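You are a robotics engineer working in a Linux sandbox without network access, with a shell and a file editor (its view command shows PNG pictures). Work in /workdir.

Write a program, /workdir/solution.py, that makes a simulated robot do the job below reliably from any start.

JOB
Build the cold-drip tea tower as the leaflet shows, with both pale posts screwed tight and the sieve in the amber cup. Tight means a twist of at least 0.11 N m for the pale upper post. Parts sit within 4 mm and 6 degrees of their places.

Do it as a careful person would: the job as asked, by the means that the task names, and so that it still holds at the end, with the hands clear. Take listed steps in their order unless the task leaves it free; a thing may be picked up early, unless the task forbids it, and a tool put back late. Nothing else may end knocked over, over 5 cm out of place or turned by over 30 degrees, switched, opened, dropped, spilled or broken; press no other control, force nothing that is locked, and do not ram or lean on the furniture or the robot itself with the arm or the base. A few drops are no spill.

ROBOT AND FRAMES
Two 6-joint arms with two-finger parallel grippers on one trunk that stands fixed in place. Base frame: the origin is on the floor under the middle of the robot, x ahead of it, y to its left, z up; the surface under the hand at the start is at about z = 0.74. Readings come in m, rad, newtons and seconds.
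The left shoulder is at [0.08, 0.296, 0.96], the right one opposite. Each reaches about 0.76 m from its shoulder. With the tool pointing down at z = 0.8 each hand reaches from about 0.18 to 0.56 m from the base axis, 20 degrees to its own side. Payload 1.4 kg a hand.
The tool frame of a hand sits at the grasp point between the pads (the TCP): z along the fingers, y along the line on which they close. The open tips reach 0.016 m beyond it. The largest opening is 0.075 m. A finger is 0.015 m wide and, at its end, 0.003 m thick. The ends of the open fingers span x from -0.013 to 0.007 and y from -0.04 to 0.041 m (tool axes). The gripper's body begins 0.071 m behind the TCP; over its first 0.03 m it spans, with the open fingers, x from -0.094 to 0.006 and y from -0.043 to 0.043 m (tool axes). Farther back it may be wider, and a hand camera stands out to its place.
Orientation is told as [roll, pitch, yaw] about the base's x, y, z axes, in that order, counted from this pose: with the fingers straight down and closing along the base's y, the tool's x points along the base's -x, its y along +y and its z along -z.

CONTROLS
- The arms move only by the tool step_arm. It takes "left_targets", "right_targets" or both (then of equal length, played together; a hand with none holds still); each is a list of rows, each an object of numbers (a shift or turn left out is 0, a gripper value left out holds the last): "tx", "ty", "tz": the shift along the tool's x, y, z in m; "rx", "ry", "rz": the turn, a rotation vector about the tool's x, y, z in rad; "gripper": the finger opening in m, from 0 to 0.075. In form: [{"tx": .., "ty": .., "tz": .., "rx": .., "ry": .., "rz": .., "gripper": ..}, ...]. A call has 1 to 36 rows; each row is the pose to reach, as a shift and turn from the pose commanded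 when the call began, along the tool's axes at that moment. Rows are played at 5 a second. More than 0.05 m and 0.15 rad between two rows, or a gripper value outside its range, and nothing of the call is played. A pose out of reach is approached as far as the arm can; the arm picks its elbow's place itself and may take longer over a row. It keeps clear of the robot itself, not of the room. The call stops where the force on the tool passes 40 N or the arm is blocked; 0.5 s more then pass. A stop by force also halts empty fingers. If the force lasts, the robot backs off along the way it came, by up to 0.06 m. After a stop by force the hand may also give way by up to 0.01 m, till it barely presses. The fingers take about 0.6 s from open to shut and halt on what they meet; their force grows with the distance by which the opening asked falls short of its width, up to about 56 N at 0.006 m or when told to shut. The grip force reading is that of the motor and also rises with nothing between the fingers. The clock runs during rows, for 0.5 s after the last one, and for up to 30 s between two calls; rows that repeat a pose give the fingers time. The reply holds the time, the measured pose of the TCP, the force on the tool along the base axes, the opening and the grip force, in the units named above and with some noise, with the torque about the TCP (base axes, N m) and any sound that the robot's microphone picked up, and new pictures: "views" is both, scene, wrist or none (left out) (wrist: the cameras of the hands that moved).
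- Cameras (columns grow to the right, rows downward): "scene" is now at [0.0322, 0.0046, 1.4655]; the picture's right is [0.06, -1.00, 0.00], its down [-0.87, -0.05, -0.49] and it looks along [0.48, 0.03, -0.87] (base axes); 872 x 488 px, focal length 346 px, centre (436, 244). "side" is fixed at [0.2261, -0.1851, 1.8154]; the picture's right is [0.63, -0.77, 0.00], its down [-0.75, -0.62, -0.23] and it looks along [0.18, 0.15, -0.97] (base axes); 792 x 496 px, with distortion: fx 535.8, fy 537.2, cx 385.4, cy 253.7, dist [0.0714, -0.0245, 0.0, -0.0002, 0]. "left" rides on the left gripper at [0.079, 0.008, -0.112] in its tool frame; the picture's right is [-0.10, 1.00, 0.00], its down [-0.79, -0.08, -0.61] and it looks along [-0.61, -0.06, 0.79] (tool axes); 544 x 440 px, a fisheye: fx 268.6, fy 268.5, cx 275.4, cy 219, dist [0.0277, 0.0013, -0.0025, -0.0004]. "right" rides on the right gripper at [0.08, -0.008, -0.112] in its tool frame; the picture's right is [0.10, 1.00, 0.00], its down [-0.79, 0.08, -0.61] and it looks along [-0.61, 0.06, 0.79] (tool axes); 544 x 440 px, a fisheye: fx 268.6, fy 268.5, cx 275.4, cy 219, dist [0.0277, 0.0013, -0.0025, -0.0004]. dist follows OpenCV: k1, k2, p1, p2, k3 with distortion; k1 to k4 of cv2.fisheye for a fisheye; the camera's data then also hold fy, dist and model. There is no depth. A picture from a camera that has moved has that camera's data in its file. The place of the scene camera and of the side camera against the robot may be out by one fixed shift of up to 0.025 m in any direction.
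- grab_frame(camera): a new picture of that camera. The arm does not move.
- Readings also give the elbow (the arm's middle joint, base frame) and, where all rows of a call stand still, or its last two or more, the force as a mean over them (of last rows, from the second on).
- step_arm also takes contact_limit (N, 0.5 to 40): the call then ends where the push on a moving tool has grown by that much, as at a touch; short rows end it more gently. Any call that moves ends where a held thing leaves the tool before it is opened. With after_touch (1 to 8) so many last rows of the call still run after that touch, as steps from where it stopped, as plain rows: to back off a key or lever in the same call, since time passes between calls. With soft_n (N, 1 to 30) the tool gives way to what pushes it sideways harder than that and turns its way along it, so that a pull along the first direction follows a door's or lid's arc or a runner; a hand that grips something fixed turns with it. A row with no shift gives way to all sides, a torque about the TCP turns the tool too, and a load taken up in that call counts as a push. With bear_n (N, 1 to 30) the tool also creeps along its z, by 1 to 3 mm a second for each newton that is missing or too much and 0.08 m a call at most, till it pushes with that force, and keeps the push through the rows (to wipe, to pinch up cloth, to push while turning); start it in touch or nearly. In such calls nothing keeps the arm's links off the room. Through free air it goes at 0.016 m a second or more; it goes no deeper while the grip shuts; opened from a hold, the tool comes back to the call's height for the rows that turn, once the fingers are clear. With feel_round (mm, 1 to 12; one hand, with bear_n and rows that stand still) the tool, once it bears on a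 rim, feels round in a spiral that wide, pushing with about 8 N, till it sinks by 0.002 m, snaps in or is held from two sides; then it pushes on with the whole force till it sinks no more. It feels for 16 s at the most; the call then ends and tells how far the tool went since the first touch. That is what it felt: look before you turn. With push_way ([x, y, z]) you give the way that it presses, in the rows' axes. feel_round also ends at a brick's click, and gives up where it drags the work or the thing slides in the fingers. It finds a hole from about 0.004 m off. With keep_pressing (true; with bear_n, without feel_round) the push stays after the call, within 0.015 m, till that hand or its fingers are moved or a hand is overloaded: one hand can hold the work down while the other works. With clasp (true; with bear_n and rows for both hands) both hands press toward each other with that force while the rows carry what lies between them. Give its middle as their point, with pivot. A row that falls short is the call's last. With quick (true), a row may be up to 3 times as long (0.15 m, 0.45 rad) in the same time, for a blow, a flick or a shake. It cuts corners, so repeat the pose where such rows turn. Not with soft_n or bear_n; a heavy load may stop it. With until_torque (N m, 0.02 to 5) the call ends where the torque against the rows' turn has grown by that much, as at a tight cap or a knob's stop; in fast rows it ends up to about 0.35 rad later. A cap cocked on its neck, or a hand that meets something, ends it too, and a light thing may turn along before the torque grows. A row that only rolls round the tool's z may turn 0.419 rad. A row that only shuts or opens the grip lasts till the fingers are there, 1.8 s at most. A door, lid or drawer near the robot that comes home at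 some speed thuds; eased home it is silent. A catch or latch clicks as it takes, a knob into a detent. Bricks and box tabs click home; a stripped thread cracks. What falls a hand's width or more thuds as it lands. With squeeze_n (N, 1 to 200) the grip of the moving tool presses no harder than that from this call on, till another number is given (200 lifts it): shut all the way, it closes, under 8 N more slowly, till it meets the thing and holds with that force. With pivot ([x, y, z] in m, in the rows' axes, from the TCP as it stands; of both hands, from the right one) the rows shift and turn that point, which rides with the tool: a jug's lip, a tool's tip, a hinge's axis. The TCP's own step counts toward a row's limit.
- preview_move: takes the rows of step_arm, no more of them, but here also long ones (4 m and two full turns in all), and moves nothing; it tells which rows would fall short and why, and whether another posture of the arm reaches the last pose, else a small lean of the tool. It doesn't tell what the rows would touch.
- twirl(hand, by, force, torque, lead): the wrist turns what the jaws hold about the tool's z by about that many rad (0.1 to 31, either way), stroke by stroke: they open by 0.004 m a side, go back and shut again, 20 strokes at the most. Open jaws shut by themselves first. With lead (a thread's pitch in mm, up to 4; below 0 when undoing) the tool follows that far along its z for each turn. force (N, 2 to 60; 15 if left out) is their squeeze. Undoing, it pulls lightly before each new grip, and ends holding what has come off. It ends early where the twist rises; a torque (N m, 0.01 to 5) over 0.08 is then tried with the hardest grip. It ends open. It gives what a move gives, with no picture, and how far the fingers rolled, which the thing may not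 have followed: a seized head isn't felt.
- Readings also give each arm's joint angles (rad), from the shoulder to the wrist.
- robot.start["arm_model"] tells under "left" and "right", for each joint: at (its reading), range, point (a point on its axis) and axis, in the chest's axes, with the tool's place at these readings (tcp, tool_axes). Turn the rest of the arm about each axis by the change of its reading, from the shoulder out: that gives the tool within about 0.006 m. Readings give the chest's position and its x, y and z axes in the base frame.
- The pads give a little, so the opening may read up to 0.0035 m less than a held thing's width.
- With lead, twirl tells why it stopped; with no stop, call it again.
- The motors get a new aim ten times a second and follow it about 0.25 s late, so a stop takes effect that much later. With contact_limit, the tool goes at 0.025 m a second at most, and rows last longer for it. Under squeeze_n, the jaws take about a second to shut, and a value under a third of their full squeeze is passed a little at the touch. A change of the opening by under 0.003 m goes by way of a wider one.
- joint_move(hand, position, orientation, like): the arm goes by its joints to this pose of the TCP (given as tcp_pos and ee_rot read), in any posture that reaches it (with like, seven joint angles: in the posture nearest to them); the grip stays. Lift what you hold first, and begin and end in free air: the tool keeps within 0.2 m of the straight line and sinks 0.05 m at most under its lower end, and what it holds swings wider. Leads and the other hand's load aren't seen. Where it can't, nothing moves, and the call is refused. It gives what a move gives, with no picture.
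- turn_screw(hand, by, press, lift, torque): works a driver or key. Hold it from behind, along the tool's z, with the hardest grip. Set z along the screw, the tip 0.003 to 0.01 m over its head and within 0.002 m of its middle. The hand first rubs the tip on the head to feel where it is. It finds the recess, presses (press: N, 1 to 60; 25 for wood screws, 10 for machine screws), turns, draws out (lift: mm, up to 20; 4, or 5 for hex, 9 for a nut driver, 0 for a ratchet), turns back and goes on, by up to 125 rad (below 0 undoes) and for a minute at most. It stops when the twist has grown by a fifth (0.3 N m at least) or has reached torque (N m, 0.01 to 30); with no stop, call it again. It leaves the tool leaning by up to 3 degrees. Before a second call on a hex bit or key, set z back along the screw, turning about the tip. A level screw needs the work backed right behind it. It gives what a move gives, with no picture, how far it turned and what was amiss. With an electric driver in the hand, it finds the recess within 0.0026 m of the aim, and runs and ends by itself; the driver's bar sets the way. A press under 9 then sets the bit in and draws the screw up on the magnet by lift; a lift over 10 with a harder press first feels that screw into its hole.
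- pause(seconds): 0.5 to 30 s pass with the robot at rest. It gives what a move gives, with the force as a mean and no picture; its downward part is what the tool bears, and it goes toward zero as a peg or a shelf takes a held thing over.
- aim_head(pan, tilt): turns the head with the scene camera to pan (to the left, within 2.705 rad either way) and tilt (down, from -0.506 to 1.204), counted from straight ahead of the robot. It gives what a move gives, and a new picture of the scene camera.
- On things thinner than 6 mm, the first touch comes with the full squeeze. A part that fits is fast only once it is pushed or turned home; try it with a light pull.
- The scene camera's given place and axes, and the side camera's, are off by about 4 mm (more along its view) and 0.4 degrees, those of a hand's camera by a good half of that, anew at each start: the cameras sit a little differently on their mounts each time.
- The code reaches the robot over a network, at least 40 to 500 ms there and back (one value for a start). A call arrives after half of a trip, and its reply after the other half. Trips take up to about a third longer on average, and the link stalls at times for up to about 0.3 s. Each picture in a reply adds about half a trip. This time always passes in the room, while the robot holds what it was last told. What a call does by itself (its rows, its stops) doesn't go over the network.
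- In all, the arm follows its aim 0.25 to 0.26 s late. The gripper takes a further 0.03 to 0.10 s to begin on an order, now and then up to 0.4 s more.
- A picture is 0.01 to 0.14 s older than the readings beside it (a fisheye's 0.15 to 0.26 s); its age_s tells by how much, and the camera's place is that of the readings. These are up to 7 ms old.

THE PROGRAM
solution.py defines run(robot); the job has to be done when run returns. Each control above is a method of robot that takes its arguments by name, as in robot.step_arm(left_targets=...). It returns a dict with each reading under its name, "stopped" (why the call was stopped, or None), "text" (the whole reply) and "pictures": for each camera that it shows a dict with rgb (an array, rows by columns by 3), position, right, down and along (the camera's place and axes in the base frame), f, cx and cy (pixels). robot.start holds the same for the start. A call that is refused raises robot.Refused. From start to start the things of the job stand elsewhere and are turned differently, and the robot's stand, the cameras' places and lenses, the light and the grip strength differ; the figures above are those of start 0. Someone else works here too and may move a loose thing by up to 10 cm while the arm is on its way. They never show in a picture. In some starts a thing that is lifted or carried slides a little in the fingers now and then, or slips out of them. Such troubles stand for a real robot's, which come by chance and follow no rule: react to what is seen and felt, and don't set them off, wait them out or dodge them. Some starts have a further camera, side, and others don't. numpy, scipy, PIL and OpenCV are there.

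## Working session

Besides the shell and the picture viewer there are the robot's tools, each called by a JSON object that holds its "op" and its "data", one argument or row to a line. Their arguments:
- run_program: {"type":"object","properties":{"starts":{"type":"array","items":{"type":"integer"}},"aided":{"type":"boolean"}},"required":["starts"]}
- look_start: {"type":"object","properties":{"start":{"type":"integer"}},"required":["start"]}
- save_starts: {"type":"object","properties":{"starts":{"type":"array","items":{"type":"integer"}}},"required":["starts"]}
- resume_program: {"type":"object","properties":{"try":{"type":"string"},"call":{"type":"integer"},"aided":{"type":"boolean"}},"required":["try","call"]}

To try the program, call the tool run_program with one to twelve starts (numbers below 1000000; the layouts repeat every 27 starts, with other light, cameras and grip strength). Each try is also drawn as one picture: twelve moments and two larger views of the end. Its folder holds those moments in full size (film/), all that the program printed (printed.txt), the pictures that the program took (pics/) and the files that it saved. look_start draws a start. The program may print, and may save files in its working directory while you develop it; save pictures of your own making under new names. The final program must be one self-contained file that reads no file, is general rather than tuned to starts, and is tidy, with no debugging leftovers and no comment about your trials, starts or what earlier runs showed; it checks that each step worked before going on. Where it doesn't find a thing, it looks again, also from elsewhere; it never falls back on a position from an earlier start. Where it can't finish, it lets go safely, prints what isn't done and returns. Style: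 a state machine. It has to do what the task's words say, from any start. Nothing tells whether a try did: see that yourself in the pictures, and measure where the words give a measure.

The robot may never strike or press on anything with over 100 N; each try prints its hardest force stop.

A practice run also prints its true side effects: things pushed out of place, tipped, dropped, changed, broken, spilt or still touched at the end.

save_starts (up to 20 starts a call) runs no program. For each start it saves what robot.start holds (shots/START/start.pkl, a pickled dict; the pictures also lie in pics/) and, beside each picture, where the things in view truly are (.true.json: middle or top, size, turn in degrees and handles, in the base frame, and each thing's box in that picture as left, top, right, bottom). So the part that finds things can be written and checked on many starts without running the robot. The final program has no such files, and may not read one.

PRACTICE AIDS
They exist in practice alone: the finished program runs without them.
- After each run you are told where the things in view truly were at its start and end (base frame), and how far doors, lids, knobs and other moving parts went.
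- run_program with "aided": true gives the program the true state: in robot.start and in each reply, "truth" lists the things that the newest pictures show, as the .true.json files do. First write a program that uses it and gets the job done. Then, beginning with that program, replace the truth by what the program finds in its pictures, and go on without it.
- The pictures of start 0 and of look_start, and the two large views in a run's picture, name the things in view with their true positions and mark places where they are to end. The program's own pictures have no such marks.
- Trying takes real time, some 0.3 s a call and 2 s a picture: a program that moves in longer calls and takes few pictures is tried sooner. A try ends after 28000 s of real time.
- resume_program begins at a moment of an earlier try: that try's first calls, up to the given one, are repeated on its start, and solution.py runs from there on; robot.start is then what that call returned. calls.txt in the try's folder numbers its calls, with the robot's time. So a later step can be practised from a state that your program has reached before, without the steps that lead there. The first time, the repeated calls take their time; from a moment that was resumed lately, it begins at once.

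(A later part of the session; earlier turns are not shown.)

```bash
cd /workdir; cat mod/d_vision.py mod/d_search.py
```

```text
from c_belief import *

# ---------------------------------------------------------------- matching shapes to pictures


class View:
    """A picture with the camera that took it."""

    def __init__(self, picture, camera):
        self.camera, self.rgb = camera, picture["rgb"]
        self.focal = np.array([picture["f"], picture.get("fy", picture["f"])])
        self.centre = np.array([picture["cx"], picture["cy"]])
        self.fisheye = picture["dist"] if picture.get("model") == "fisheye" else None
        self.image = cv2.GaussianBlur(self.rgb.astype(np.float32), (0, 0), 0.6)
        lit = cv2.morphologyEx((self.rgb.max(2) > 12).astype(np.uint8), cv2.MORPH_CLOSE, np.ones((9, 9)))
        self.valid = cv2.erode(lit, np.ones((7, 7)), borderValue=0)

    def pixels(self, points):
        """Where points, given in the camera's frame, show in the picture."""
        if self.fisheye is None:
            return points[..., :2] / np.maximum(points[..., 2:], 1e-3) * self.focal + self.centre
        r = norm(points[..., :2]) + 1e-12
        angle = np.minimum(np.arctan2(r, points[..., 2]), 1.6)
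        bent = angle * np.polyval([*self.fisheye[::-1], 1], angle * angle)
        return points[..., :2] * (bent / r)[..., None] * self.focal + self.centre

    def sample(self, image, pixels, how=cv2.INTER_LINEAR):
        if not pixels.size:
            return np.zeros(pixels.shape[:-1] + image.shape[2:])
        grid = np.clip(pixels, -9, 9999).reshape(len(pixels), -1, 2).astype(np.float32)
        return cv2.remap(image, grid, None, how).reshape(pixels.shape[:-1] + image.shape[2:])

    def shows(self, pixels):
        return self.sample(self.valid, pixels, cv2.INTER_NEAREST) > 0

    def evidence(self, low, high, tone=None):
        """How much each pixel of a window looks like an edge.

        There is one map for each of eight directions, then sixteen more for outlines of a tone, if one is given.
        """
        window = self.image[low[1]:high[1], low[0]:high[0]]
        level = 8 * (cv2.blur(window.mean(2), (5, 5))[..., None] + 30)
        across, down = (cv2.Sobel(window, cv2.CV_32F, k, 1 - k) / level for k in (1, 0))
        ways = [(np.cos(angle), np.sin(angle)) for angle in np.arange(8, dtype=np.float32) * np.float32(np.pi / 8)]
        size = np.array([norm(c * across + s * down) for c, s in ways])
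        size = np.maximum(size - np.roll(size, 4, 0), 0)
        maps = list(size / (size + 0.04))
        if tone is not None:
            agrees = [np.sign((c * across + s * down) @ tone.astype(np.float32)) for c, s in ways]
            maps += [m * (0.7 + k * a) for k in (0.3, -0.3) for m, a in zip(maps[:8], agrees)]
        return np.array([cv2.GaussianBlur(m, (0, 0), 1.0) - 0.6 * cv2.blur(m, (13, 13)) for m in maps])


def blocked(shape, T, points, eye, margin):
    """Which lines of sight from an eye to points pass through a shape at pose T."""
    points, eye = apply(inv(T), points), apply(inv(T), eye[None])
    way, length = unit(eye - points) + 1e-9, norm(eye - points)
    a, b = (shape.low - 2 * MM - points) / way, (shape.high + 2 * MM - points) / way
    near, far = np.maximum(np.minimum(a, b).max(1), 2 * MM), np.minimum(np.maximum(a, b).min(1), length)
    hit = near < far
    if hit.any():
        steps = np.linspace(near[hit], far[hit], int(min(60, (far - near).max() / (2 * MM) + 2)), axis=1)
        clear = shape.distance(points[hit, None] + steps[..., None] * way[hit, None])
        hit[hit] = (clear < np.minimum(margin, 0.1 * steps - 0.8 * MM)).any(1)
    return hit


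def hidden(points, eye, screens, balls):
    """Which points an eye can't see behind screens (shape, pose, margin) or spheres (centres, radii)."""
    centres, radii = balls
    outside = norm(centres - eye) > radii + 0.02
    centres, radii = centres[outside] - eye, radii[outside]
    way = unit(points - eye)
    depth = np.clip(way @ centres.T, 0, norm(points - eye)[:, None])
    out = (norm(depth[..., None] * way[:, None] - centres) < radii).any(1)
    for shape, T, margin in screens:
        if not out.all():
            out[~out] = blocked(shape, T, points[~out], eye, margin)
    return out


class Match:
    """A shape's edges laid over a view; finds the small move of the shape that fits them best.

    A move is a shift and a turn about the shape's origin, in the room's axes, relative to the camera.
    """

    def __init__(self, view, shape, T, screens, balls):
        self.view, self.camera = view, view.camera.world()
        eye = self.camera[:3, 3]
        rows = shape.edges(apply(inv(T), eye[None])[0])
        apart = shape.spacing * MM * view.focal[0] / norm(apply(T, shape.middle[None])[0] - eye)
        rows = rows[::max(1, int(2.5 / apart))]
        points = apply(T, rows[:, :3])
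        seen = view.shows(view.pixels(apply(inv(self.camera), points)))
        own = [(shape, T, -0.4 * MM)] if shape.opaque else []
        seen[seen] = ~hidden(points[seen], eye, own + screens, balls)
        self.rows, self.share = rows[seen], rows[seen, 12].sum() / (rows[:, 12].sum() + 1e-9)
        self.weight, self.tone, self.outline = self.rows[:, 12], self.rows[:, 9:12], self.rows[:, 13]
        self.usable = self.weight.sum() > 8
        self.start = T

    def layout(self, move):
        """Pixels, outward normals and the pixels' derivatives by a further move."""
        T = nudge(self.start, move)
        to_camera = inv(self.camera)
        points = apply(to_camera @ T, self.rows[:, :3])
        pixels = self.view.pixels(points)
        slope = (self.view.pixels(points[:, None] + 1e-5 * to_camera[:3, :3].T) - pixels[:, None]) / 1e-5
        slope = np.swapaxes(slope, 1, 2)
        lever, tangent, outward = (self.rows[:, k:k + 3] @ T[:3, :3].T for k in (0, 3, 6))
        normal = unit((slope @ tangent[..., None])[:, ::-1, 0] * [-1, 1])
        normal *= np.where(((slope @ outward[..., None])[..., 0] * normal).sum(1) < 0, -1, 1)[:, None]
        return pixels, normal, np.concatenate([slope, np.cross(lever[:, None], slope)], 2)

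    def search(self, cov, count=3):
        """The most promising moves within a covariance, by sampling."""
        pixels, normal, J = self.layout(np.zeros(6))
        across = (normal[..., None] * J).sum(1)
        stiffness = across.T @ across / len(across)
        extent = np.sqrt(np.abs(np.linalg.eigvals(cov @ stiffness)))
        if extent.max() < 0.6:
            return [np.zeros(6)]
        pick = RANDOM.permutation(len(pixels))[:110]
        pixels, normal, J, weight = pixels[pick], normal[pick], J[pick], self.weight[pick]
        border = 3.5 * np.sqrt(((J @ cov) * J).sum(2).max()) + 8
        low = np.maximum(pixels.min(0) - border, 0).astype(int)
        high = np.minimum(pixels.max(0) + border, self.view.valid.shape[::-1]).astype(int)
        tone = unit(self.tone.sum(0))
        maps = self.view.evidence(low, high, tone)
        layer = np.round(np.arctan2(normal[:, 1], normal[:, 0]) / (np.pi / 8)).astype(int) % 16
        layer = np.where(self.tone[pick] @ tone < 0.7, layer % 8, layer + 8)
        precision = np.linalg.inv(cov)

        def score(moves):
            at = (moves @ J.reshape(-1, 6).T).reshape(len(moves), -1, 2) + (pixels - low + 0.5)
            at = np.clip(at.astype(int), 0, high - low - 1)
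            fit = maps[layer, at[..., 1], at[..., 0]] @ weight / weight.sum()
            return 120 * fit - 0.5 * ((moves @ precision) * moves).sum(1)

        def draw(cov, n):
            return RANDOM.standard_normal((n, 6)) @ np.linalg.cholesky(cov).T

        moves = draw(1.7 * cov, int(np.clip(25 * np.prod(1 + extent / 1.2), 300, 15000)))
        for step in (1.5, 1.0, 0.6, 0.4):
            best = moves[np.argsort(-score(moves))[:60]]
            jitter = np.linalg.inv(2 * precision + stiffness / step ** 2)
            moves = np.vstack([best, np.repeat(best, 10, 0) + draw(jitter, 600)])
        moves, chosen = moves[np.argsort(-score(moves))[:200]], []
        while len(moves) and len(chosen) < count:
            chosen.append(moves[0])
            moves = moves[(((moves - moves[0]) @ stiffness) * (moves - moves[0])).sum(1) > 1.5 ** 2]
        return chosen

    def offsets(self, pixels, normal, reach):
        """How far along each normal the picture's edge lies, and how clear it is."""
        steps = np.arange(-reach - 1.5, reach + 1.6, 0.5)
        sideways = np.array([-1.0, 0.0, 1.0])[:, None] * normal[:, None, None, ::-1] * [-1, 1]
        grid = pixels[:, None, None] + steps[:, None, None] * normal[:, None, None] + sideways
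        profile = self.view.sample(self.view.image, grid).mean(2)
        slope = profile[:, 2:] - profile[:, :-2]
        size = norm(slope)
        clear = size / (profile[:, 1:-1].mean(2) + 30)
        clear = np.clip((clear - 0.012) / (clear + 0.04), 0, 1)
        clear *= np.where((slope * self.tone[:, None]).sum(2) < 0, 0.5, 1)
        peak = (size[:, 1:-1] >= size[:, :-2]) & (size[:, 1:-1] > size[:, 2:])
        merit = peak * clear[:, 1:-1] * np.exp(-0.5 * (steps[2:-2] / (0.7 * reach)) ** 2)
        i, k = np.arange(len(pixels)), merit.argmax(1) + 1
        a, b, c = size[i, k - 1], size[i, k], size[i, k + 1]
        offset = steps[k + 1] + np.clip(0.25 * (a - c) / np.minimum(a - 2 * b + c, -1e-6), -0.5, 0.5)
        return offset, clear[i, k] * (merit.max(1) > 0)

    def refine(self, move, cov):
        """Settles a move on the edges; gives it with its information, its gradient and the share that fits."""
        precision = np.linalg.inv(cov)
        for reach, scale in ((3.0, 1.6), (2.0, 1.0), (1.5, 0.7), (1.5, 0.6)):
            pixels, normal, J = self.layout(move)
            offset, clear = self.offsets(pixels, normal, reach)
            J = np.c_[(normal[..., None] * J).sum(1), self.outline]
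            step = np.zeros(7)
            for _ in range(3):
                fits = 1 / (1 + ((offset - J @ step) / scale) ** 2) ** 2
                w = self.weight * clear * fits / 0.35 ** 2 / (1 + self.weight.sum() / 60)
                H, g = J.T @ (w[:, None] * J), J.T @ (w * offset)
                H[6, 6] += 1 / 0.25 ** 2
                step = np.linalg.solve(H + np.pad(precision, (0, 1)), g - np.r_[precision @ move, 0])
            move = move + step[:6]
        g = g[:6] - H[:6, 6] * g[6] / H[6, 6]
        H = H[:6, :6] - np.outer(H[:6, 6], H[:6, 6]) / H[6, 6]
        found = np.minimum(2 * clear, 1) * np.exp(-0.5 * ((offset - J @ step) / 0.6) ** 2)
        return Fit(move, H, g + H @ (move - step[:6]), found @ self.weight / self.weight.sum(),
                   move @ precision @ move, self.share, pixels, found)

    def best(self, cov):
        cov = cov + 1e-12 * np.eye(6)
        fits = [self.refine(move, cov) for move in [np.zeros(6)] + self.search(cov)]
        return max(fits, key=lambda fit: 80 * fit.quality - 0.5 * fit.surprise)


Fit = collections.namedtuple("Fit", "move information pull quality surprise share pixels found")
GOOD_FIT = 0.5


class Scene:
    """The things, hands and cameras of the room, kept in line with the pictures."""

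    def __init__(self, start):
        self.belief = Belief()
        self.hands = {side: Hand(self.belief, side, start) for side in SIDE}
        self.head = Body(self.belief, "scene").put(picture_pose(start["pictures"]["scene"]), spread(14, 14, 0.5, 0.5))
        self.things, self.wall = [], 0.72

    def other(self, hand):
        return next(h for h in self.hands.values() if h is not hand)

    def add(self, name, shape):
        self.things.append(Body(self.belief, name, shape))
        return self.things[-1]

    def placed(self):
        return [thing for thing in self.things if thing.known()]

    def covers(self, but=None, hands=None):
        """What can hide a thing: screens (shape, pose, margin) and spheres."""
        screens = [(t.shape, t.world(), 0.5 * MM) for t in self.placed() if t is not but and t.shape.opaque]
        hands = hands or self.hands.values()
        screens += [(PLATE, np.eye(4), 0.0)] + [(FINGER, T, 1.5 * MM) for hand in hands for T in hand.finger_poses()]
        balls = [hand.balls(hand.true_q()) for hand in hands]
        return screens, [np.concatenate(part) for part in zip(*balls)]

    def find_mount(self, hand, view):
        """Corrects where a hand's camera sits by the outlines of its open fingers."""
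        for pad, T in zip(hand.pads, hand.finger_poses()):
            pad.put(T, spread(0.1, 0.1, 0, 0), hand)
        return self.observe([view], hand.pads, ([], (np.zeros((0, 3)), np.zeros(0))))

    def observe(self, views, things, covers=None):
        """Corrects the belief by these things' edges in these views; gives the fit of each pair in sight."""
        belief = self.belief
        mean, cov = belief.mean.copy(), belief.cov.copy()
        factors, fits = {}, {}
        for _, thing, view in itertools.product(range(2), things, views):
            T = thing.world()
            match = Match(view, thing.shape, T, *(covers or self.covers(thing)))
            if not match.usable:
                continue
            A = adjoint(np.eye(3), -T[:3, 3]) @ (thing.motion() - view.camera.motion())
            fit = fits[thing, view] = match.best(A @ belief.cov @ A.T * (4 if (thing, view) in factors else 1))
            factors.pop((thing, view), None)
            if fit.quality > GOOD_FIT:
                information = A.T @ fit.information @ A
                factors[thing, view] = information, A.T @ fit.pull + information @ (belief.mean - mean)
            information = sum((f[0] for f in factors.values()), np.zeros_like(cov))
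            posterior = np.linalg.solve(np.eye(len(mean)) + cov @ information, cov)
            belief.cov = (posterior + posterior.T) / 2
            belief.mean = mean + belief.cov @ sum((f[1] for f in factors.values()), np.zeros_like(mean))
        return fits
from d_vision import *

# ---------------------------------------------------------------- finding things anywhere on the table

GROUND = np.stack(np.meshgrid(np.arange(0.1, 0.95, 0.003), np.arange(-0.62, 0.85, 0.003), TABLE), -1)[:, :, 0]
FIXTURES = (BOARD, RACK, STAND)


@functools.cache
def templates(shape):
    """A shape's edges, as Shape.edges gives them, by the azimuth and elevation of the eye."""
    table = np.zeros((1 if len(shape.tilts) > 1 else 18, 15, 48, 14), np.float32)
    for i, j in np.ndindex(table.shape[:2]):
        eye = shape.middle + (turn(2, i * 20 * DEG) @ turn(1, (j + 0.5) * 12 * DEG))[:3, 2] * 0.6
        rows = shape.edges(eye)
        if shape.opaque:
            rows = rows[~blocked(shape, np.eye(4), rows[:, :3], eye, -0.4 * MM)]
        weights = np.cumsum(rows[:, 12])
        table[i, j] = rows[np.searchsorted(weights, (np.arange(48) + 0.5) / 48 * weights[-1])]
        outside = unit(table[i, j, :, 6:9]) * 3 * MM + table[i, j, :, :3]
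        table[i, j, :, 13] *= ~blocked(shape, np.eye(4), 2 * outside - eye, eye, 0.0)
    return table


def hull(shape):
    return np.vstack([shape.curves[:, :3], np.zeros(3)])


def resting(shape, seeds):
    """Poses on the table from rows of the middle's x and y, the yaw and the index of a tilt."""
    leaning = turn(0, shape.tilts) @ shift(*-shape.middle)
    heights, k = -apply(leaning, hull(shape))[..., 2].min(1), seeds[:, 3].astype(int)
    return shift(seeds[:, 0], seeds[:, 1], TABLE + heights[k]) @ turn(2, seeds[:, 2]) @ leaning[k]


def middle(shape, T):
    return apply(T, shape.middle[None])[..., 0, :]


class Search:
    """Looks through one view for shapes at rest on the table, by their colours and their edges."""

    def __init__(self, scene, view):
        self.scene, self.view = scene, view
        self.all_edges = np.minimum(view.evidence((0, 0), view.valid.shape[::-1]), 0.33) * view.valid
        logs = np.log(view.image + 6)
        colour = np.dstack([logs.mean(2), logs[..., 0] - logs[..., 1], logs[..., 2] - logs[..., 1]])
        below = view.sample(colour, self.project(GROUND[::3, ::3])).reshape(-1, 3)
        wood = below[(below[:, 0] > 3.6) & (below[:, 1] > 0.05) & (below[:, 1] - below[:, 2] > 0.3)]
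        self.colour = colour - (np.median(wood, 0) if len(wood) > 100 else colour.mean((0, 1)))
        self.likeness = functools.cache(self.likeness)

    def project(self, points):
        return self.view.pixels(apply(inv(self.view.camera.world()), points))

    def likeness(self, name):
        """How much each pixel looks like a named colour."""
        mean, tolerance = np.reshape(np.float32(COLOURS[name]), (2, 3))
        return cv2.GaussianBlur(np.exp(-0.5 * norm((self.colour - mean) / tolerance) ** 2), (0, 0), 1) * self.view.valid

    def unexplained(self):
        """The edge maps without the edges of the things that are known."""
        mask, eye = np.ones_like(self.view.valid), self.view.camera.world()[None, :3, 3]
        for thing in self.scene.placed():
            if len(thing.shape.curves):
                T = thing.world()
                rows = thing.shape.edges(apply(inv(T), eye)[0])
                half = rows[:, None, 3:6] * np.array([[-0.6], [0.6]]) * thing.shape.spacing * MM
                ends = np.clip(self.project(apply(T, rows[:, None, :3] + half)), -99, 999)
                cv2.polylines(mask, list(np.round(ends).astype(np.int32)), False, 0, 4)
        return self.all_edges * mask

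    def sights(self, shape, edges):
        """Lines of sight to busy spots that have a shape's colour and aren't taken by a known thing."""
        busy = cv2.GaussianBlur(np.maximum(edges.max(0) - 0.12, 0), (0, 0), 4) + 0.003
        weight = self.view.sample(self.likeness(shape.marks[0][0]) * busy, self.project(GROUND)).ravel() + 1e-12
        points = GROUND.reshape(-1, 3)[RANDOM.choice(len(weight), 5000, p=weight / weight.sum(dtype=float))]
        screens, balls = self.scene.covers()
        screens = [s for s in screens if s[0] not in FIXTURES or s[0] is shape]
        screens += [(t.shape, t.world(), 3 * MM) for t in self.scene.placed() if t.shape.marks and not t.shape.opaque]
        eye = self.view.camera.world()[:3, 3]
        return points[~hidden(points, eye, screens, balls)] - eye

    def painted(self, shape, T):
        """How well the marks of a shape at these poses have their colours, from 0 to 1."""
        C = np.float32(inv(self.view.camera.world()) @ T)
        shown = [self.view.sample(self.likeness(colour), self.view.pixels(apply(C, np.float32(points))))
                 for colour, points in shape.marks]
        return np.mean([np.minimum(2.5 * likeness, 1).mean(1) for likeness in shown], 0)

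    def score(self, shape, T, edges):
        view, table, camera = self.view, templates(shape), self.view.camera.world()
        eye = unit(apply(inv(T), camera[None, :3, 3])[:, 0] - shape.middle)
        azimuth, elevation = np.arctan2(eye[:, 1], eye[:, 0]), np.arccos(eye[:, 2])
        C = np.float32(inv(camera) @ (T @ turn(2, azimuth) if len(table) == 1 else T))
        rows = table[np.round(azimuth / (20 * DEG)).astype(int) % len(table), (elevation / (12.01 * DEG)).astype(int)]
        points = apply(C, rows[..., :3])
        pixels = view.pixels(points)
        along, out = (view.pixels(points + 1e-3 * rows[..., k:k + 3] @ np.swapaxes(C[:, :3, :3], 1, 2)) - pixels
                      for k in (3, 6))
        layer = np.round(np.arctan2(along[..., 0], -along[..., 1]) / (np.pi / 8)).astype(int) % 8
        at = np.clip(np.round(pixels), 0, np.array(view.valid.shape[::-1]) - 1).astype(int)
        inner, outer = (view.sample(self.likeness(shape.marks[-1][0]), pixels + k * unit(out)) for k in (-2.5, 3))
        contrast = ((inner - outer) * rows[..., 13]).sum(1) / (rows[..., 13].sum(1) + 1)
        return 5 * edges[layer, at[..., 1], at[..., 0]].mean(1) + self.painted(shape, T) + contrast

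    def candidates(self, shape, fallen, count=12000):
        """The likeliest poses of a shape, standing or fallen over."""
        edges, eye = self.unexplained(), self.view.camera.world()[:3, 3]
        rays = self.sights(shape, edges)
        if not len(rays) or fallen >= len(shape.tilts):
            return []
        rays, marks = RANDOM.choice(rays, count), RANDOM.choice(shape.marks[0][1], count)
        tilts = RANDOM.integers(1, len(shape.tilts), count) if fallen else np.zeros(count)
        seeds = np.c_[np.zeros((count, 2)), RANDOM.uniform(-np.pi, np.pi, count), tilts]
        marks = apply(resting(shape, seeds), marks[:, None])[:, 0]
        seeds[:, :2] = (eye + rays * (marks[:, 2:] - eye[2]) / rays[:, 2:] - marks)[:, :2]
        rough = self.painted(shape, resting(shape, seeds)) + RANDOM.uniform(0, 0.5, count)
        seeds = seeds[np.argsort(-rough)[:count // 2]]
        cell = np.array([0.012, 0.012, 0.4 if fallen or len(shape.tilts) == 1 else 99, 1])
        for step in np.array([6, 4, 2.5, 1.6, 1, 0]) * MM * (1 + shape.radius / 0.2):
            seeds = seeds[np.argsort(-self.score(shape, resting(shape, seeds), edges))]
            firsts = np.unique(np.round(seeds / cell), axis=0, return_index=True)[1]
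            seeds = seeds[np.sort(firsts)[:int(20 + 12 * step / MM)]]
            copies = np.repeat(seeds, 14 if step else 0, 0)
            seeds = np.vstack([seeds, copies + RANDOM.normal(size=copies.shape) * step * [1, 1, 1 / shape.radius, 0]])
        poses, chosen = resting(shape, seeds), []
        scores = self.score(shape, poses, edges)
        left = scores > scores[0] - 0.5
        while left.any() and len(chosen) < 4:
            k = left.argmax()
            chosen.append(poses[k])
            left &= (norm(seeds[:, :2] - seeds[k, :2]) > 0.02) | (poses[:, :3, 2] @ poses[k, :3, 2] < 0.9)
        return chosen


def settle(scene, shape, T, camera):
    """Slides a pose along the line of sight onto what lies under it; gives it with its covariance."""
    sight = middle(shape, T) - camera.world()[:3, 3]
    raised = shift(*8 * MM * sight / sight[2]) @ T
    points = apply(raised, hull(shape))
    under = [t for t in scene.placed() if t.shape in (*FIXTURES, PLINTH)]

    def over(height):
        foot = points[points[:, 2] < TABLE + 0.019] * [1, 1, 0] + (TABLE + height) * UP
        return np.any([t.shape.distance(apply(inv(t.world()), foot)) < 2 * MM for t in under] + [foot[:, 0] < 0], 0)

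    if shape in (PLINTH, BOARD, LEAFLET):
        cov = spread(4, 0.3, 0.1, 2)
    else:
        level = not over(12 * MM).any() and over(4 * MM).mean() in (0, 1) and lean(T) < 0.1
        T = raised if over(4 * MM).mean() > 0.5 else T
        cov = spread(3, 0.5, 0.3, 3) if level else spread(4, 4, 3 if lean(T) < 0.1 else 7, 6)
    A = adjoint(np.eye(3), -T[:3, 3]) @ camera.motion()
    cov[:2, :2] += 2 * (A @ scene.belief.cov @ A.T)[:2, :2]
    return T, cov


def merit(searches, thing, fits):
    """How well the views bear out a thing's pose; near views and those that show much of it count more."""
    T, values, weights = thing.world(), [0.0], [0.02]
    for search in searches:
        if (thing, search.view) in fits:
            fit, view = fits[thing, search.view], search.view
            values.append(fit.quality + 0.3 * (search.painted(thing.shape, T[None])[0] - 1))
            weights.append((fit.share * view.focal[0] * MM / norm(middle(thing.shape, T) - view.camera.world()[:3, 3])) ** 2)
    return np.average(values, weights=weights) - 0.05 * (lean(T) > 0.3)


def crowded(scene, thing):
    """Whether a thing would stick deep into another."""
    points = apply(thing.world(), thing.shape.spheres[:, :3])
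    others = [t for t in scene.placed() if t is not thing and t.shape.marks and (t.shape is BOARD) == (thing.shape is BOARD)]
    return any((t.shape.distance(apply(inv(t.world()), points)) < 0).mean() > 0.15 for t in others)


FOUND, CONVINCING = 0.45, 0.62
TRACE = []


def find(scene, searches, thing):
    """Searches views for a thing, and puts it at the pose that they bear out best; gives that pose's merit."""
    belief, shape, views = scene.belief, thing.shape, [search.view for search in searches]
    before = belief.mean, belief.cov
    best = FOUND, before, None
    for search, fallen in itertools.product(searches, (False, True)):
        if best[0] > CONVINCING and not fallen:
            break
        thing.base = thing.parent = None
        for T in search.candidates(shape, fallen):
            thing.base, belief.mean, belief.cov = None, before[0].copy(), before[1].copy()
            thing.put(*settle(scene, shape, T, search.view.camera))
            if not crowded(scene, thing):
                value = merit(searches, thing, scene.observe([search.view] + [v for v in views if v is not search.view], [thing]))
                TRACE.append((thing.name, search.view.camera.name, value, thing.world()))
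                best = max(best, (value, (belief.mean, belief.cov), thing.base), key=lambda option: option[0])
        belief.mean, belief.cov = before
    value, (belief.mean, belief.cov), thing.base = best
    return value if thing.base is not None else 0.0


def align(scene, view):
    """Brings a hand's view in line with the known things, starting from whichever of them leads to the best fit."""
    belief, things = scene.belief, scene.placed()
    before, options = (belief.mean, belief.cov), []
    for first in things:
        if first.shape in (PLINTH, BOARD, YOKE):
            belief.mean, belief.cov = before
            fits = scene.observe([view], sorted(things, key=lambda t: norm(t.world()[:3, 3] - first.world()[:3, 3])))
            options.append((sum((fit.quality - 0.4) * len(fit.found) for fit in fits.values()), belief.mean, belief.cov))
    _, belief.mean, belief.cov = max(options + [(0, *before)], key=lambda option: option[0])


def mount_fixture(scene, views, fixture):
    """Puts the rack or the stand on the board, and the way round, at which it shows best."""
    def quality(board, way):
        T = board.world() @ turn(2, way)
        matches = [Match(view, fixture.shape, T, *scene.covers(fixture)) for view in views]
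        return sum((m.best(spread(1, 1, 0.5, 0.5)).quality - 0.4) * m.share for m in matches if m.usable)

    options = [(t, way) for t in scene.placed() if t.shape is BOARD for way in (0, np.pi)]
    if options:
        board, way = max(options, key=lambda option: quality(*option))
        fixture.put(board.world() @ turn(2, way), spread(0.5, 0.1, 0, 0.2), board)
```

```bash
cd /workdir; cat mod/e_plan.py mod/f_motion.py mod/g_skills.py
```

```text
from d_search import *

# ---------------------------------------------------------------- keeping clear of things

FAR, OPEN = 0.04, 0.075


class Space:
    """What one arm, with its opening and its load, has to keep clear of."""

    def __init__(self, scene, hand, gap, ignore=(), extra=(), alone=False):
        """extra lists further obstacles as (shape, pose); alone leaves out the other arm."""
        self.hand, self.gap, self.wall = hand, gap, scene.wall
        self.solids = [(t.shape, t.world()) for t in scene.placed() if t not in ignore and t is not hand.held]
        self.solids += [(PLATE, np.eye(4)), *extra]
        other = scene.other(hand)
        self.others = None if alone else other.balls(other.true_q(), other.gap)
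        self.load = hand.held and (hand.held.shape, hand.held.local())

    def spheres(self, q):
        centres, radii = self.hand.balls(q, self.gap)
        if self.load:
            shape, T = self.load
            carried = apply(links(self.hand.side, q)[-1] @ T, shape.spheres[:, :3])
            centres, radii = np.concatenate([centres, carried], -2), np.r_[radii, shape.spheres[:, 3]]
        return centres, radii

    def gaps(self, centres, radii):
        """The distance of each sphere from the nearest obstacle, up to FAR."""
        points, radii = centres.reshape(-1, 3), np.broadcast_to(radii, centres.shape[:-1]).ravel()
        least = np.minimum(np.minimum(points[:, 2] - TABLE, self.wall - points[:, 1]) - radii, FAR)
        reach = radii + FAR
        for shape, T in self.solids:
            local = (points - T[:3, 3]) @ T[:3, :3]
            outside = np.maximum(shape.low - local, local - shape.high)
            near = np.flatnonzero(np.maximum(np.maximum(outside[:, 0], outside[:, 1]), outside[:, 2]) < reach)
            if len(near):
                least[near] = np.minimum(least[near], shape.distance(local[near]) - radii[near])
        if self.others:
            others, sizes = self.others
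            inside = ((points > others.min(0) - 0.14) & (points < others.max(0) + 0.14)).all(1)
            for near in np.array_split(np.flatnonzero(inside), len(points) // 20000 + 1):
                apart = (cdist(points[near], others) - sizes).min(1) - radii[near]
                least[near] = np.minimum(least[near], apart - 0.008)
        return least.reshape(centres.shape[:-1])

    def clearance(self, q):
        return self.gaps(*self.spheres(q)).min(-1)

    def route(self, goal, margin=0.018):
        """Joint positions from where the arm is to the goal, with clear straight legs between; or None."""
        start = self.hand.true_q()
        share = RANDOM.choice([0, 0, 1, 1, 0.25, 0.5, 0.75], (500, 1))
        vias = start + share * (goal - start)
        detour = RANDOM.normal([0, -0.25, 0.1, 0, 0, 0], [0.3, 0.35, 0.35, 0.15, 0.2, 0.4], (500, 6))
        detour[:, 3] -= detour[:, 1] + detour[:, 2]
        vias = np.clip(vias + detour * RANDOM.uniform(0.1, 1.6, (500, 1)), JOINT_LOW + 0.06, JOINT_HIGH - 0.06)
        vias = vias[joint_room(vias) > 0.05]
        nodes = np.vstack([start, goal, vias[self.clearance(vias) > margin + 0.004][:160]])
        ends = self.gaps(*self.spheres(nodes[:2]))
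        where = np.c_[links(self.hand.side, nodes)[-1][:, :3, 3], 0.12 * nodes]
        cost = cdist(where, where) + 0.05
        checked = set()
        for _ in range(400):
            previous = dijkstra(cost, indices=1, return_predecessors=True)[1]
            if previous[0] < 0:
                break
            path = [0]
            while path[-1] != 1:
                path.append(previous[path[-1]])
            for leg in zip(path, path[1:]):
                if leg not in checked and not self.leg_clear(nodes[list(leg)], nodes[:2], ends, margin):
                    cost[leg] = cost[leg[::-1]] = np.inf
                    break
                checked.add(leg)
            else:
                return nodes[path]
        return self.route(goal, margin / 2) if margin > 0.006 else None

    def leg_clear(self, leg, tips, ends, margin):
        """Whether a leg keeps the margin; near the route's tips it need only be as clear as they are."""
        q = np.linspace(*leg, int(abs(leg[1] - leg[0]) @ [0.7, 0.7, 0.5, 0.25, 0.2, 0.12] / 0.02) + 3)
        eased = ends[:, None] - 1.5 * MM + 0.08 * norm(q - tips[:, None])[..., None]
        return (self.gaps(*self.spheres(q)) > np.minimum(eased.min(0), margin)).all()

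    def rate(self, poses):
        """Rates sequences of tool poses (k, n, 4, 4): 0 is roomy, less is cramped, minus infinity impossible."""
        q = joints(self.hand.side, poses)
        room = np.minimum(joint_room(q), joint_room(self.hand.reading(q))).min(1)
        rating = np.full(len(poses), -np.inf)
        able = np.flatnonzero(room > 0.01)
        if len(able):
            centres, radii = self.hand.balls(q[able], self.gap)
            gaps = self.gaps(centres, radii).min(1)
            finger = np.arange(len(radii)) >= len(radii) - 2 * len(FINGER.spheres)
            cramp = np.exp(-gaps / np.where(finger, 3 * MM, 8 * MM))
            cost = np.exp(-room[able] / 0.12) + 0.08 * cramp[:, finger].sum(1) + 2 * cramp[:, ~finger].max(1)
            rating[able] = np.where((gaps > np.where(finger, 1 * MM, 4 * MM)).all(1), -cost, -np.inf)
        return rating


BACK_OFF = 0.06


def opening(width):
    return min(width + 0.018, OPEN)


def access(scene, hand, part, T, rise, wanted):
    """Rates a part's wanted grasps (by manner and way) for taking it at pose T or leaving it there."""
    shape, table = part.shape, np.full(wanted.shape, -np.inf)
    for width in np.unique(shape.widths):
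        chosen = wanted & (shape.widths == width)[:, None]
        tools = T @ shape.grasps[chosen]
        coming = tools[:, None] @ shift(z=np.linspace(-BACK_OFF, 0, 5))
        rating = Space(scene, hand, opening(width), [part], [(shape, T)], alone=True).rate(coming)
        able = np.isfinite(rating)
        rising = shift(z=np.array([0.5, 1]) * rise) @ tools[able, None]
        rating[able] += 0.5 * Space(scene, hand, width, [part], alone=True).rate(rising)
        table[chosen] = rating
    return table


def take_ratings(scene, hand, part, T, rise):
    """Rates all grasps for taking a part; those near its axis and from above are better."""
    shape = part.shape
    table = access(scene, hand, part, T, rise, np.ones((len(shape.grasps), 1), bool) & shape.ways)
    return table - 8 * norm(shape.grasps[..., :2, 3]) - 0.3 * (1 + shape.grasps[..., 2, 2])


Transfer = collections.namedtuple("Transfer", "rating hand part grasp width goal")


def transfer(scene, hand, part, take, goal, rise):
    """The best way to leave a part at a goal, given how its grasps rate for taking it."""
    shape, turns = part.shape, range(0, WAYS, WAYS // part.shape.fold)
    leave = access(scene, hand, part, goal, rise, np.any([np.roll(np.isfinite(take), k, 1) for k in turns], 0))
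    both = np.array([take + np.roll(leave, -k, 1) for k in turns])
    k, manner, way = np.unravel_index(both.argmax(), both.shape)
    return Transfer(both.max(), hand, part, shape.grasps[manner, way], shape.widths[manner],
                    goal @ turn(2, 2 * np.pi * k / shape.fold))


def stroke_plan(scene, post):
    """The best way to turn a standing post clockwise: rating, hand, first grasp and the angle of a stroke."""
    shape, plans = post.shape, []
    for hand in scene.hands.values():
        table = access(scene, hand, post, upright(post.world()), 0.0, np.ones(shape.grasps.shape[:2], bool))
        for flats in range(1, 6):
            worst = np.where(shape.ways, np.min([np.roll(table, k, 1) for k in range(3 * flats + 1)], 0), -np.inf)
            best = np.unravel_index(worst.argmax(), worst.shape)
            plans.append((worst[best] + np.log(flats), hand, shape.grasps[best], flats * np.pi / 4))
    return max(plans, key=lambda plan: plan[0])


def viewpoints(scene, hand, points, merit, distance=(0.13, 0.24), extra=(), count=4000):
    """Joint angles from which a hand's camera sees the points well, best first.

    merit rates the directions from the points to the camera; extra lists spheres to keep clear of.
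    """
    target, mount = points.mean(0), hand.camera.local()
    toward = target - shoulder(hand.side)
    tools = tool_pose(np.zeros(3), np.arctan2(toward[1], toward[0]) + RANDOM.uniform(-1.4, 1.4, count),
                      RANDOM.uniform(-0.3, 1.7, count), RANDOM.uniform(-1.9, 1.9, count))
    rays = unit(np.c_[RANDOM.uniform(-0.5, 0.5, count), RANDOM.uniform(-0.55, -0.1, count), np.ones(count)])
    cameras, far = tools @ mount, RANDOM.uniform(*distance, count)
    ways = -(cameras[:, :3, :3] @ rays[..., None])[..., 0]
    tools[:, :3, 3] = target + far[:, None] * ways - cameras[:, :3, 3]
    q = joints(hand.side, tools)
    value = merit(ways) - 2 * far - 0.05 * norm(q - hand.q)
    order = np.flatnonzero(joint_room(q) > 0.1)
    order = order[np.argsort(-value[order])][:500]
    space = Space(scene, hand, hand.gap)
    space.others = [np.concatenate(part) for part in zip(space.others, *extra)]
    order = order[space.clearance(q[order]) > 0.02][:40]
    screens, balls = scene.covers(hands=[scene.other(hand)])
    for k in order:
        camera = tools[k] @ mount
        own = [(FINGER, tools[k] @ inv(hand.world()) @ T, 3 * MM) for T in hand.finger_poses()]
        spheres = [np.concatenate(part) for part in zip(balls, hand.balls(q[k]))]
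        sight = unit(apply(inv(camera), points))
        seen = (sight[:, 2] > 0.6) & (abs(sight[:, 1]) < 0.68) & ~hidden(points, camera[:3, 3], screens + own, spheres)
        value[k] += 3 * seen.mean()
    return q[order[np.argsort(-value[order])]]
from e_plan import *

# ---------------------------------------------------------------- moving and looking

ROW_KEYS = ("tx", "ty", "tz", "rx", "ry", "rz")
FRICTION = np.array([0.03, 0.12, 0.05, 0.5, 0.4, 0.4]) * DEG


class Trouble(Exception):
    """A step did not go as it should."""


def subdivide(side, q):
    """Rows of joint angles from the first of q through the others, in strides that the robot accepts."""
    rows = []
    for a, b in zip(q, q[1:]):
        poses = links(side, np.linspace(a, b, 11))[-1]
        strides = between(poses[:-1], poses[1:])
        n = int(10 * max(norm(strides[:, :3]).max() / 0.038, norm(strides[:, 3:]).max() / 0.12)) + 1
        rows += list(np.linspace(a, b, n + 1)[1:])
    return rows


class Arms:
    """Moves the hands to true poses in the room and takes pictures."""

    def __init__(self, robot, scene):
        self.robot, self.scene, self.reply, self.adrift = robot, scene, robot.start, set()

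    def call(self, control, **arguments):
        try:
            self.reply = getattr(self.robot, control)(**arguments)
        except self.robot.Refused as refusal:
            raise Trouble(f"a move was refused ({refusal})") from None
        for hand in self.scene.hands.values():
            hand.note(self.reply)
        return self.reply

    def play(self, hand, commands, gap=None, **options):
        """Plays commanded poses as rows; gives why that stopped early, or None."""
        for first in range(0, len(commands), 36):
            part = np.array(commands[first:first + 36])
            rows = [dict(zip(ROW_KEYS, map(float, row))) for row in between(hand.command, part)]
            rows = rows if gap is None else [dict(row, gripper=float(gap)) for row in rows]
            reply = self.call("step_arm", **{hand.side + "_targets": rows}, **options)
            stopped = reply["stopped"] or next((key for key in reply if "out of reach" in key), None)
            hand.command = part[-1]
            if stopped:
                for each in self.scene.hands.values():
                    each.command = each.read
                    self.adrift.add(each.side)
                return stopped
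        return None

    def anchor(self, hand):
        """After a stop the commanded pose is known only roughly; a joint move on the spot sets it anew."""
        if hand.side in self.adrift:
            here, side = hand.read, hand.side
            self.call("joint_move", hand=side, position=list(self.reply[side + "_tcp_pos"]),
                      orientation=list(self.reply[side + "_ee_rot"]), like=list(self.reply[side + "_joint angles"]))
            hand.command = here
            self.adrift.remove(side)

    def follow(self, hand, q, gap=None, **options):
        """Plays true joint angles as rows, leading each joint by its friction in the way that it turns."""
        if np.isnan(q).any():
            raise Trouble("a pose is out of reach")
        lead = np.nan_to_num(joints(hand.side, hand.command) - hand.q)
        lead, last, rows = np.clip(lead, -FRICTION - 0.3 * DEG, FRICTION + 0.3 * DEG), hand.q, []
        for row in subdivide(hand.side, np.vstack([hand.q, hand.reading(q)])):
            lead = lead + (FRICTION * np.sign(row - last) - lead) * np.minimum(abs(row - last) / (0.3 * DEG), 1)
            rows.append(row + lead)
            last = row
        return self.play(hand, links(hand.side, np.array(rows + rows[-1:]))[-1], gap, **options)

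    def line(self, hand, T, step=0.012, gap=None, **options):
        """Goes straight to a true pose; gives why that stopped early, or None."""
        way = between(hand.world(), T)
        n = int(max(norm(way[:3]) / step, norm(way[3:]) / 0.1)) + 1
        poses = hand.world() @ twist(np.arange(1, n + 1)[:, None] / n * way)
        return self.follow(hand, joints(hand.side, poses), gap, **options)

    def travel(self, hand, q, gap=None):
        """Goes to true joint angles by a route that is clear of everything."""
        self.anchor(hand)
        route = Space(self.scene, hand, max(gap or 0, hand.gap)).route(q)
        if route is None:
            raise Trouble("no clear way")
        rows = []
        for a, b in zip(route, route[1:]):
            ease = (b - a) * min(0.04 / (abs(b - a).max() + 1e-9), 0.3)
            rows += [a + ease, b - ease, b]
        stopped = self.follow(hand, np.array(rows), gap)
        if stopped:
            raise Trouble(f"a move was cut short ({stopped})")

    def grip(self, hand, gap, squeeze=None):
        return self.play(hand, [hand.command], gap, **({"squeeze_n": squeeze} if squeeze else {}))

    def views(self, cameras):
        """New pictures from these cameras, with the arms at rest."""
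        self.call("pause", seconds=0.5)
        for hand in self.scene.hands.values():
            hand.drift()
        return [View(self.robot.grab_frame(camera=c.name)["pictures"][c.name], c) for c in cameras]
from f_motion import *

# ---------------------------------------------------------------- handling parts

TOUCH = 12
PITCH = 1.5 * MM / (2 * np.pi)


def log(*words):
    pass


class Skills:
    def __init__(self, robot):
        self.scene = Scene(robot.start)
        self.arms = Arms(robot, self.scene)
        self.built = {}

    def goal(self, step):
        """Where a step's part belongs, going by where its supports are now."""
        places = [self.built[name].world() @ shift(step.x * MM, 0, step.z * MM) for name in step.on]
        if len(places) == 1:
            return places[0]
        a, b = (T[:3, 3] for T in places)
        return shift(*(a + b) / 2) @ turn(2, np.arctan2(a[1] - b[1], a[0] - b[0]))

    def look(self, hands, wanted=()):
        """Takes pictures and corrects the belief by what is near; gives the best fit of each wanted thing."""
        views = self.arms.views([hand.camera for hand in hands])
        eyes = np.array([hand.camera.world()[:3, 3] for hand in hands])
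        near = [t for t in self.scene.placed() if t not in wanted and norm(eyes - t.world()[:3, 3]).min() < 0.35]
        fits = self.scene.observe(views, near + list(wanted))
        return [max((fits[t, v].quality for v in views if (t, v) in fits), default=0) for t in wanted]

    def park(self, hand):
        self.arms.travel(hand, joints(hand.side, tool_pose((0.24, 0.46 * SIDE[hand.side], 0.99), 0.5 * SIDE[hand.side])))

    def go(self, hand, T, gap=None, then=()):
        """Travels to a true pose, first moving the other hand aside if it is in the way of it or what follows."""
        other, q = self.scene.other(hand), joints(hand.side, np.array([T, *then]))
        if np.isnan(q).any():
            raise Trouble("a pose is out of reach")
        centres, radii = Space(self.scene, hand, gap or hand.gap).spheres(q)
        others, sizes = other.balls(other.true_q(), other.gap)
        if (cdist(centres.reshape(-1, 3), others) - sizes - np.tile(radii, len(q))[:, None]).min() < 0.035:
            self.park(other)
        self.arms.travel(hand, q[0], gap)

    def watch(self, hand, points, worker, poses):
        """Brings a hand's camera to see points from the side, clear of where the worker is and will be."""
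        own = unit((poses[0] @ worker.camera.local())[:3, 3] - points.mean(0))
        centres, radii = Space(self.scene, worker, worker.gap + 0.02).spheres(joints(worker.side, np.array(poses)))
        reserved = [(centres.reshape(-1, 3), np.tile(radii, len(poses)))]

        def merit(ways):
            return -abs(ways @ own) - 2 * abs(ways[:, 2] - 0.35)

        for q in viewpoints(self.scene, hand, points, merit, extra=reserved)[:3]:
            try:
                self.arms.travel(hand, q, OPEN)
                return True
            except Trouble as trouble:
                log("watch", trouble)
        return False

    def take(self, plan, rise):
        hand, part, arms = plan.hand, plan.part, self.arms
        self.go(hand, part.world() @ plan.grasp @ shift(z=-BACK_OFF), opening(plan.width), [part.world() @ plan.grasp])
        for back in (0.03, 0.008, 0.0):
            if back:
                part.loosen(spread(1, 0, 0, 1))
                quality, = self.look([hand], [part])
                if quality < GOOD_FIT:
                    raise Trouble(f"the {part.name} is not where it was")
            wanted = part.world() @ plan.grasp @ shift(z=-back)
            stopped = arms.line(hand, wanted)
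        log("approach", quality, between(wanted, hand.world()), stopped)
        miss = between(part.world() @ plan.grasp, hand.world()) * [1, 0, 1, 0, 1, 0]
        arms.grip(hand, 0, part.shape.squeeze)
        if abs(hand.gap - plan.width) > 0.004:
            raise Trouble(f"the {part.name} is not between the fingers")
        part.put(hand.world() @ inv(plan.grasp @ twist(miss)), unsure((1.2, 0.3, 1.2), (0.7, 2, 0.7)), hand, hand.world())
        part.loosen(spread(0, 0, 0, 2))
        hand.held = part
        stopped = arms.line(hand, shift(z=rise) @ hand.world(), 0.008)
        quality, = self.look([hand], [part])
        log("held", hand.gap, quality, between(plan.grasp, inv(part.local())), stopped)

    def place(self, plan, step):
        hand, part, arms = plan.hand, plan.part, self.arms
        other, entry = self.scene.other(hand), step.entry * MM
        way = turn(2, heading(inv(self.goal(step)) @ plan.goal))

        def tool(height):
            return self.goal(step) @ shift(z=height) @ way @ inv(part.local())

        def miss():
            return between(self.goal(step) @ way, part.world())

        self.go(hand, tool(entry + 0.025), then=[tool(0)])
        points = apply(self.goal(step) @ shift(z=entry / 2), part.shape.curves[::10, :3] * [1, 1, 0.3])
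        eyes = [hand, other][:1 + self.watch(other, points, hand, [tool(entry + 0.025), tool(0), tool(0) @ shift(z=-BACK_OFF)])]
        supports = [self.built[name] for name in step.on]
        for attempt in range(4):
            for height in (entry + 0.010, entry + 0.0025):
                part.loosen(unsure((0.5, 0.1, 0.5), (0.2, 1, 0.2)), hand.world())
                fits = self.look(eyes, supports + [part])
                arms.line(hand, tool(height), 0.005)
            for k in range(4):
                if norm(miss()[:2]) + 0.03 * norm(miss()[3:]) < 1.1 * MM:
                    break
                arms.line(hand, tool(height))
            log("above", fits, k, miss())
            for height in np.linspace(height, 0.5 * MM, int(entry / 0.007) + 2)[1:]:
                stopped = arms.line(hand, tool(height), 0.003, contact_limit=TOUCH)
                log("down", height * 1e3, miss(), stopped, hand.force[2])
                if stopped or miss()[2] > height + 3 * MM:
                    break
            part.loosen(unsure((1.5, 0.2, 1.5), (0.5, 2, 0.5)), hand.world())
            self.built["plinth"].loosen(spread(0.5, 0, 0, 0.3))
            fits = self.look(eyes, supports + [part])
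            log("seated", fits, miss())
            if miss()[2] < max(3 * MM, entry / 3):
                return eyes
            arms.line(hand, shift(z=entry + 0.01 - miss()[2]) @ hand.world(), 0.005)
        raise Trouble(f"the {step.name} does not go in")

    def release(self, plan, support, eyes):
        hand, part, arms = plan.hand, plan.part, self.arms
        arms.grip(hand, opening(plan.width))
        hand.held = None
        part.put(part.world(), spread(1, 1.5, 1.5, 2), support)
        arms.line(hand, hand.world() @ shift(z=-BACK_OFF))
        return self.look(eyes, [part])

    def screw(self, post):
        """Turns a post down its stud, stroke by stroke, until the twist shows that it is tight."""
        arms, dark = self.arms, post.parent
        _, hand, grasp, angle = stroke_plan(self.scene, post)
        log("screw", hand.side, angle / DEG, lean(grasp @ pose(DOWN, np.zeros(3))) / DEG)
        gap, shares = opening(post.shape.widths[0]), np.linspace(0, 1, int(angle / 0.075) + 2)
        sweep = shift(z=-shares * angle * PITCH) @ turn(2, -shares * angle) @ grasp
        self.go(hand, upright(post.world()) @ grasp @ shift(z=-BACK_OFF), gap, upright(post.world()) @ sweep[::4])
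        self.look([hand], [dark, post])
        arms.line(hand, upright(post.world()) @ grasp @ shift(z=-0.015))
        for stroke in range(int(6 * 2 * np.pi / angle)):
            post.loosen(spread(0.5, 0.5, 0.5, 2))
            fits = self.look([hand], [dark, post])
            axis = upright(post.world())
            arms.line(hand, axis @ grasp)
            arms.grip(hand, 0, 25)
            before = hand.torque[2]
            stopped = arms.follow(hand, joints(hand.side, axis @ shift(z=-0.5 * MM) @ sweep[1:]), until_torque=0.2)
            turned = heading(inv(axis) @ hand.world() @ inv(grasp))
            log("stroke", fits, (inv(dark.world()) @ axis)[2, 3] / MM, turned / DEG, before, hand.torque[2], hand.gap, stopped)
            post.put(post.world() @ shift(z=-(-turned % (2 * np.pi)) * PITCH) @ turn(2, wrap(turned, np.pi / 4)), spread(0.5, 0.5, 0.5, 2), dark)
            if stopped:
                log("held", arms.call("pause", seconds=0.5)[hand.side + "_ft_torque"])
            arms.grip(hand, gap)
            if stopped:
                break
            arms.follow(hand, joints(hand.side, axis @ sweep[-2::-1][::2]))
        arms.line(hand, hand.world() @ shift(z=-BACK_OFF))
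        log("tight", self.look([hand], [dark, post]), between(dark.world(), post.world()))
```

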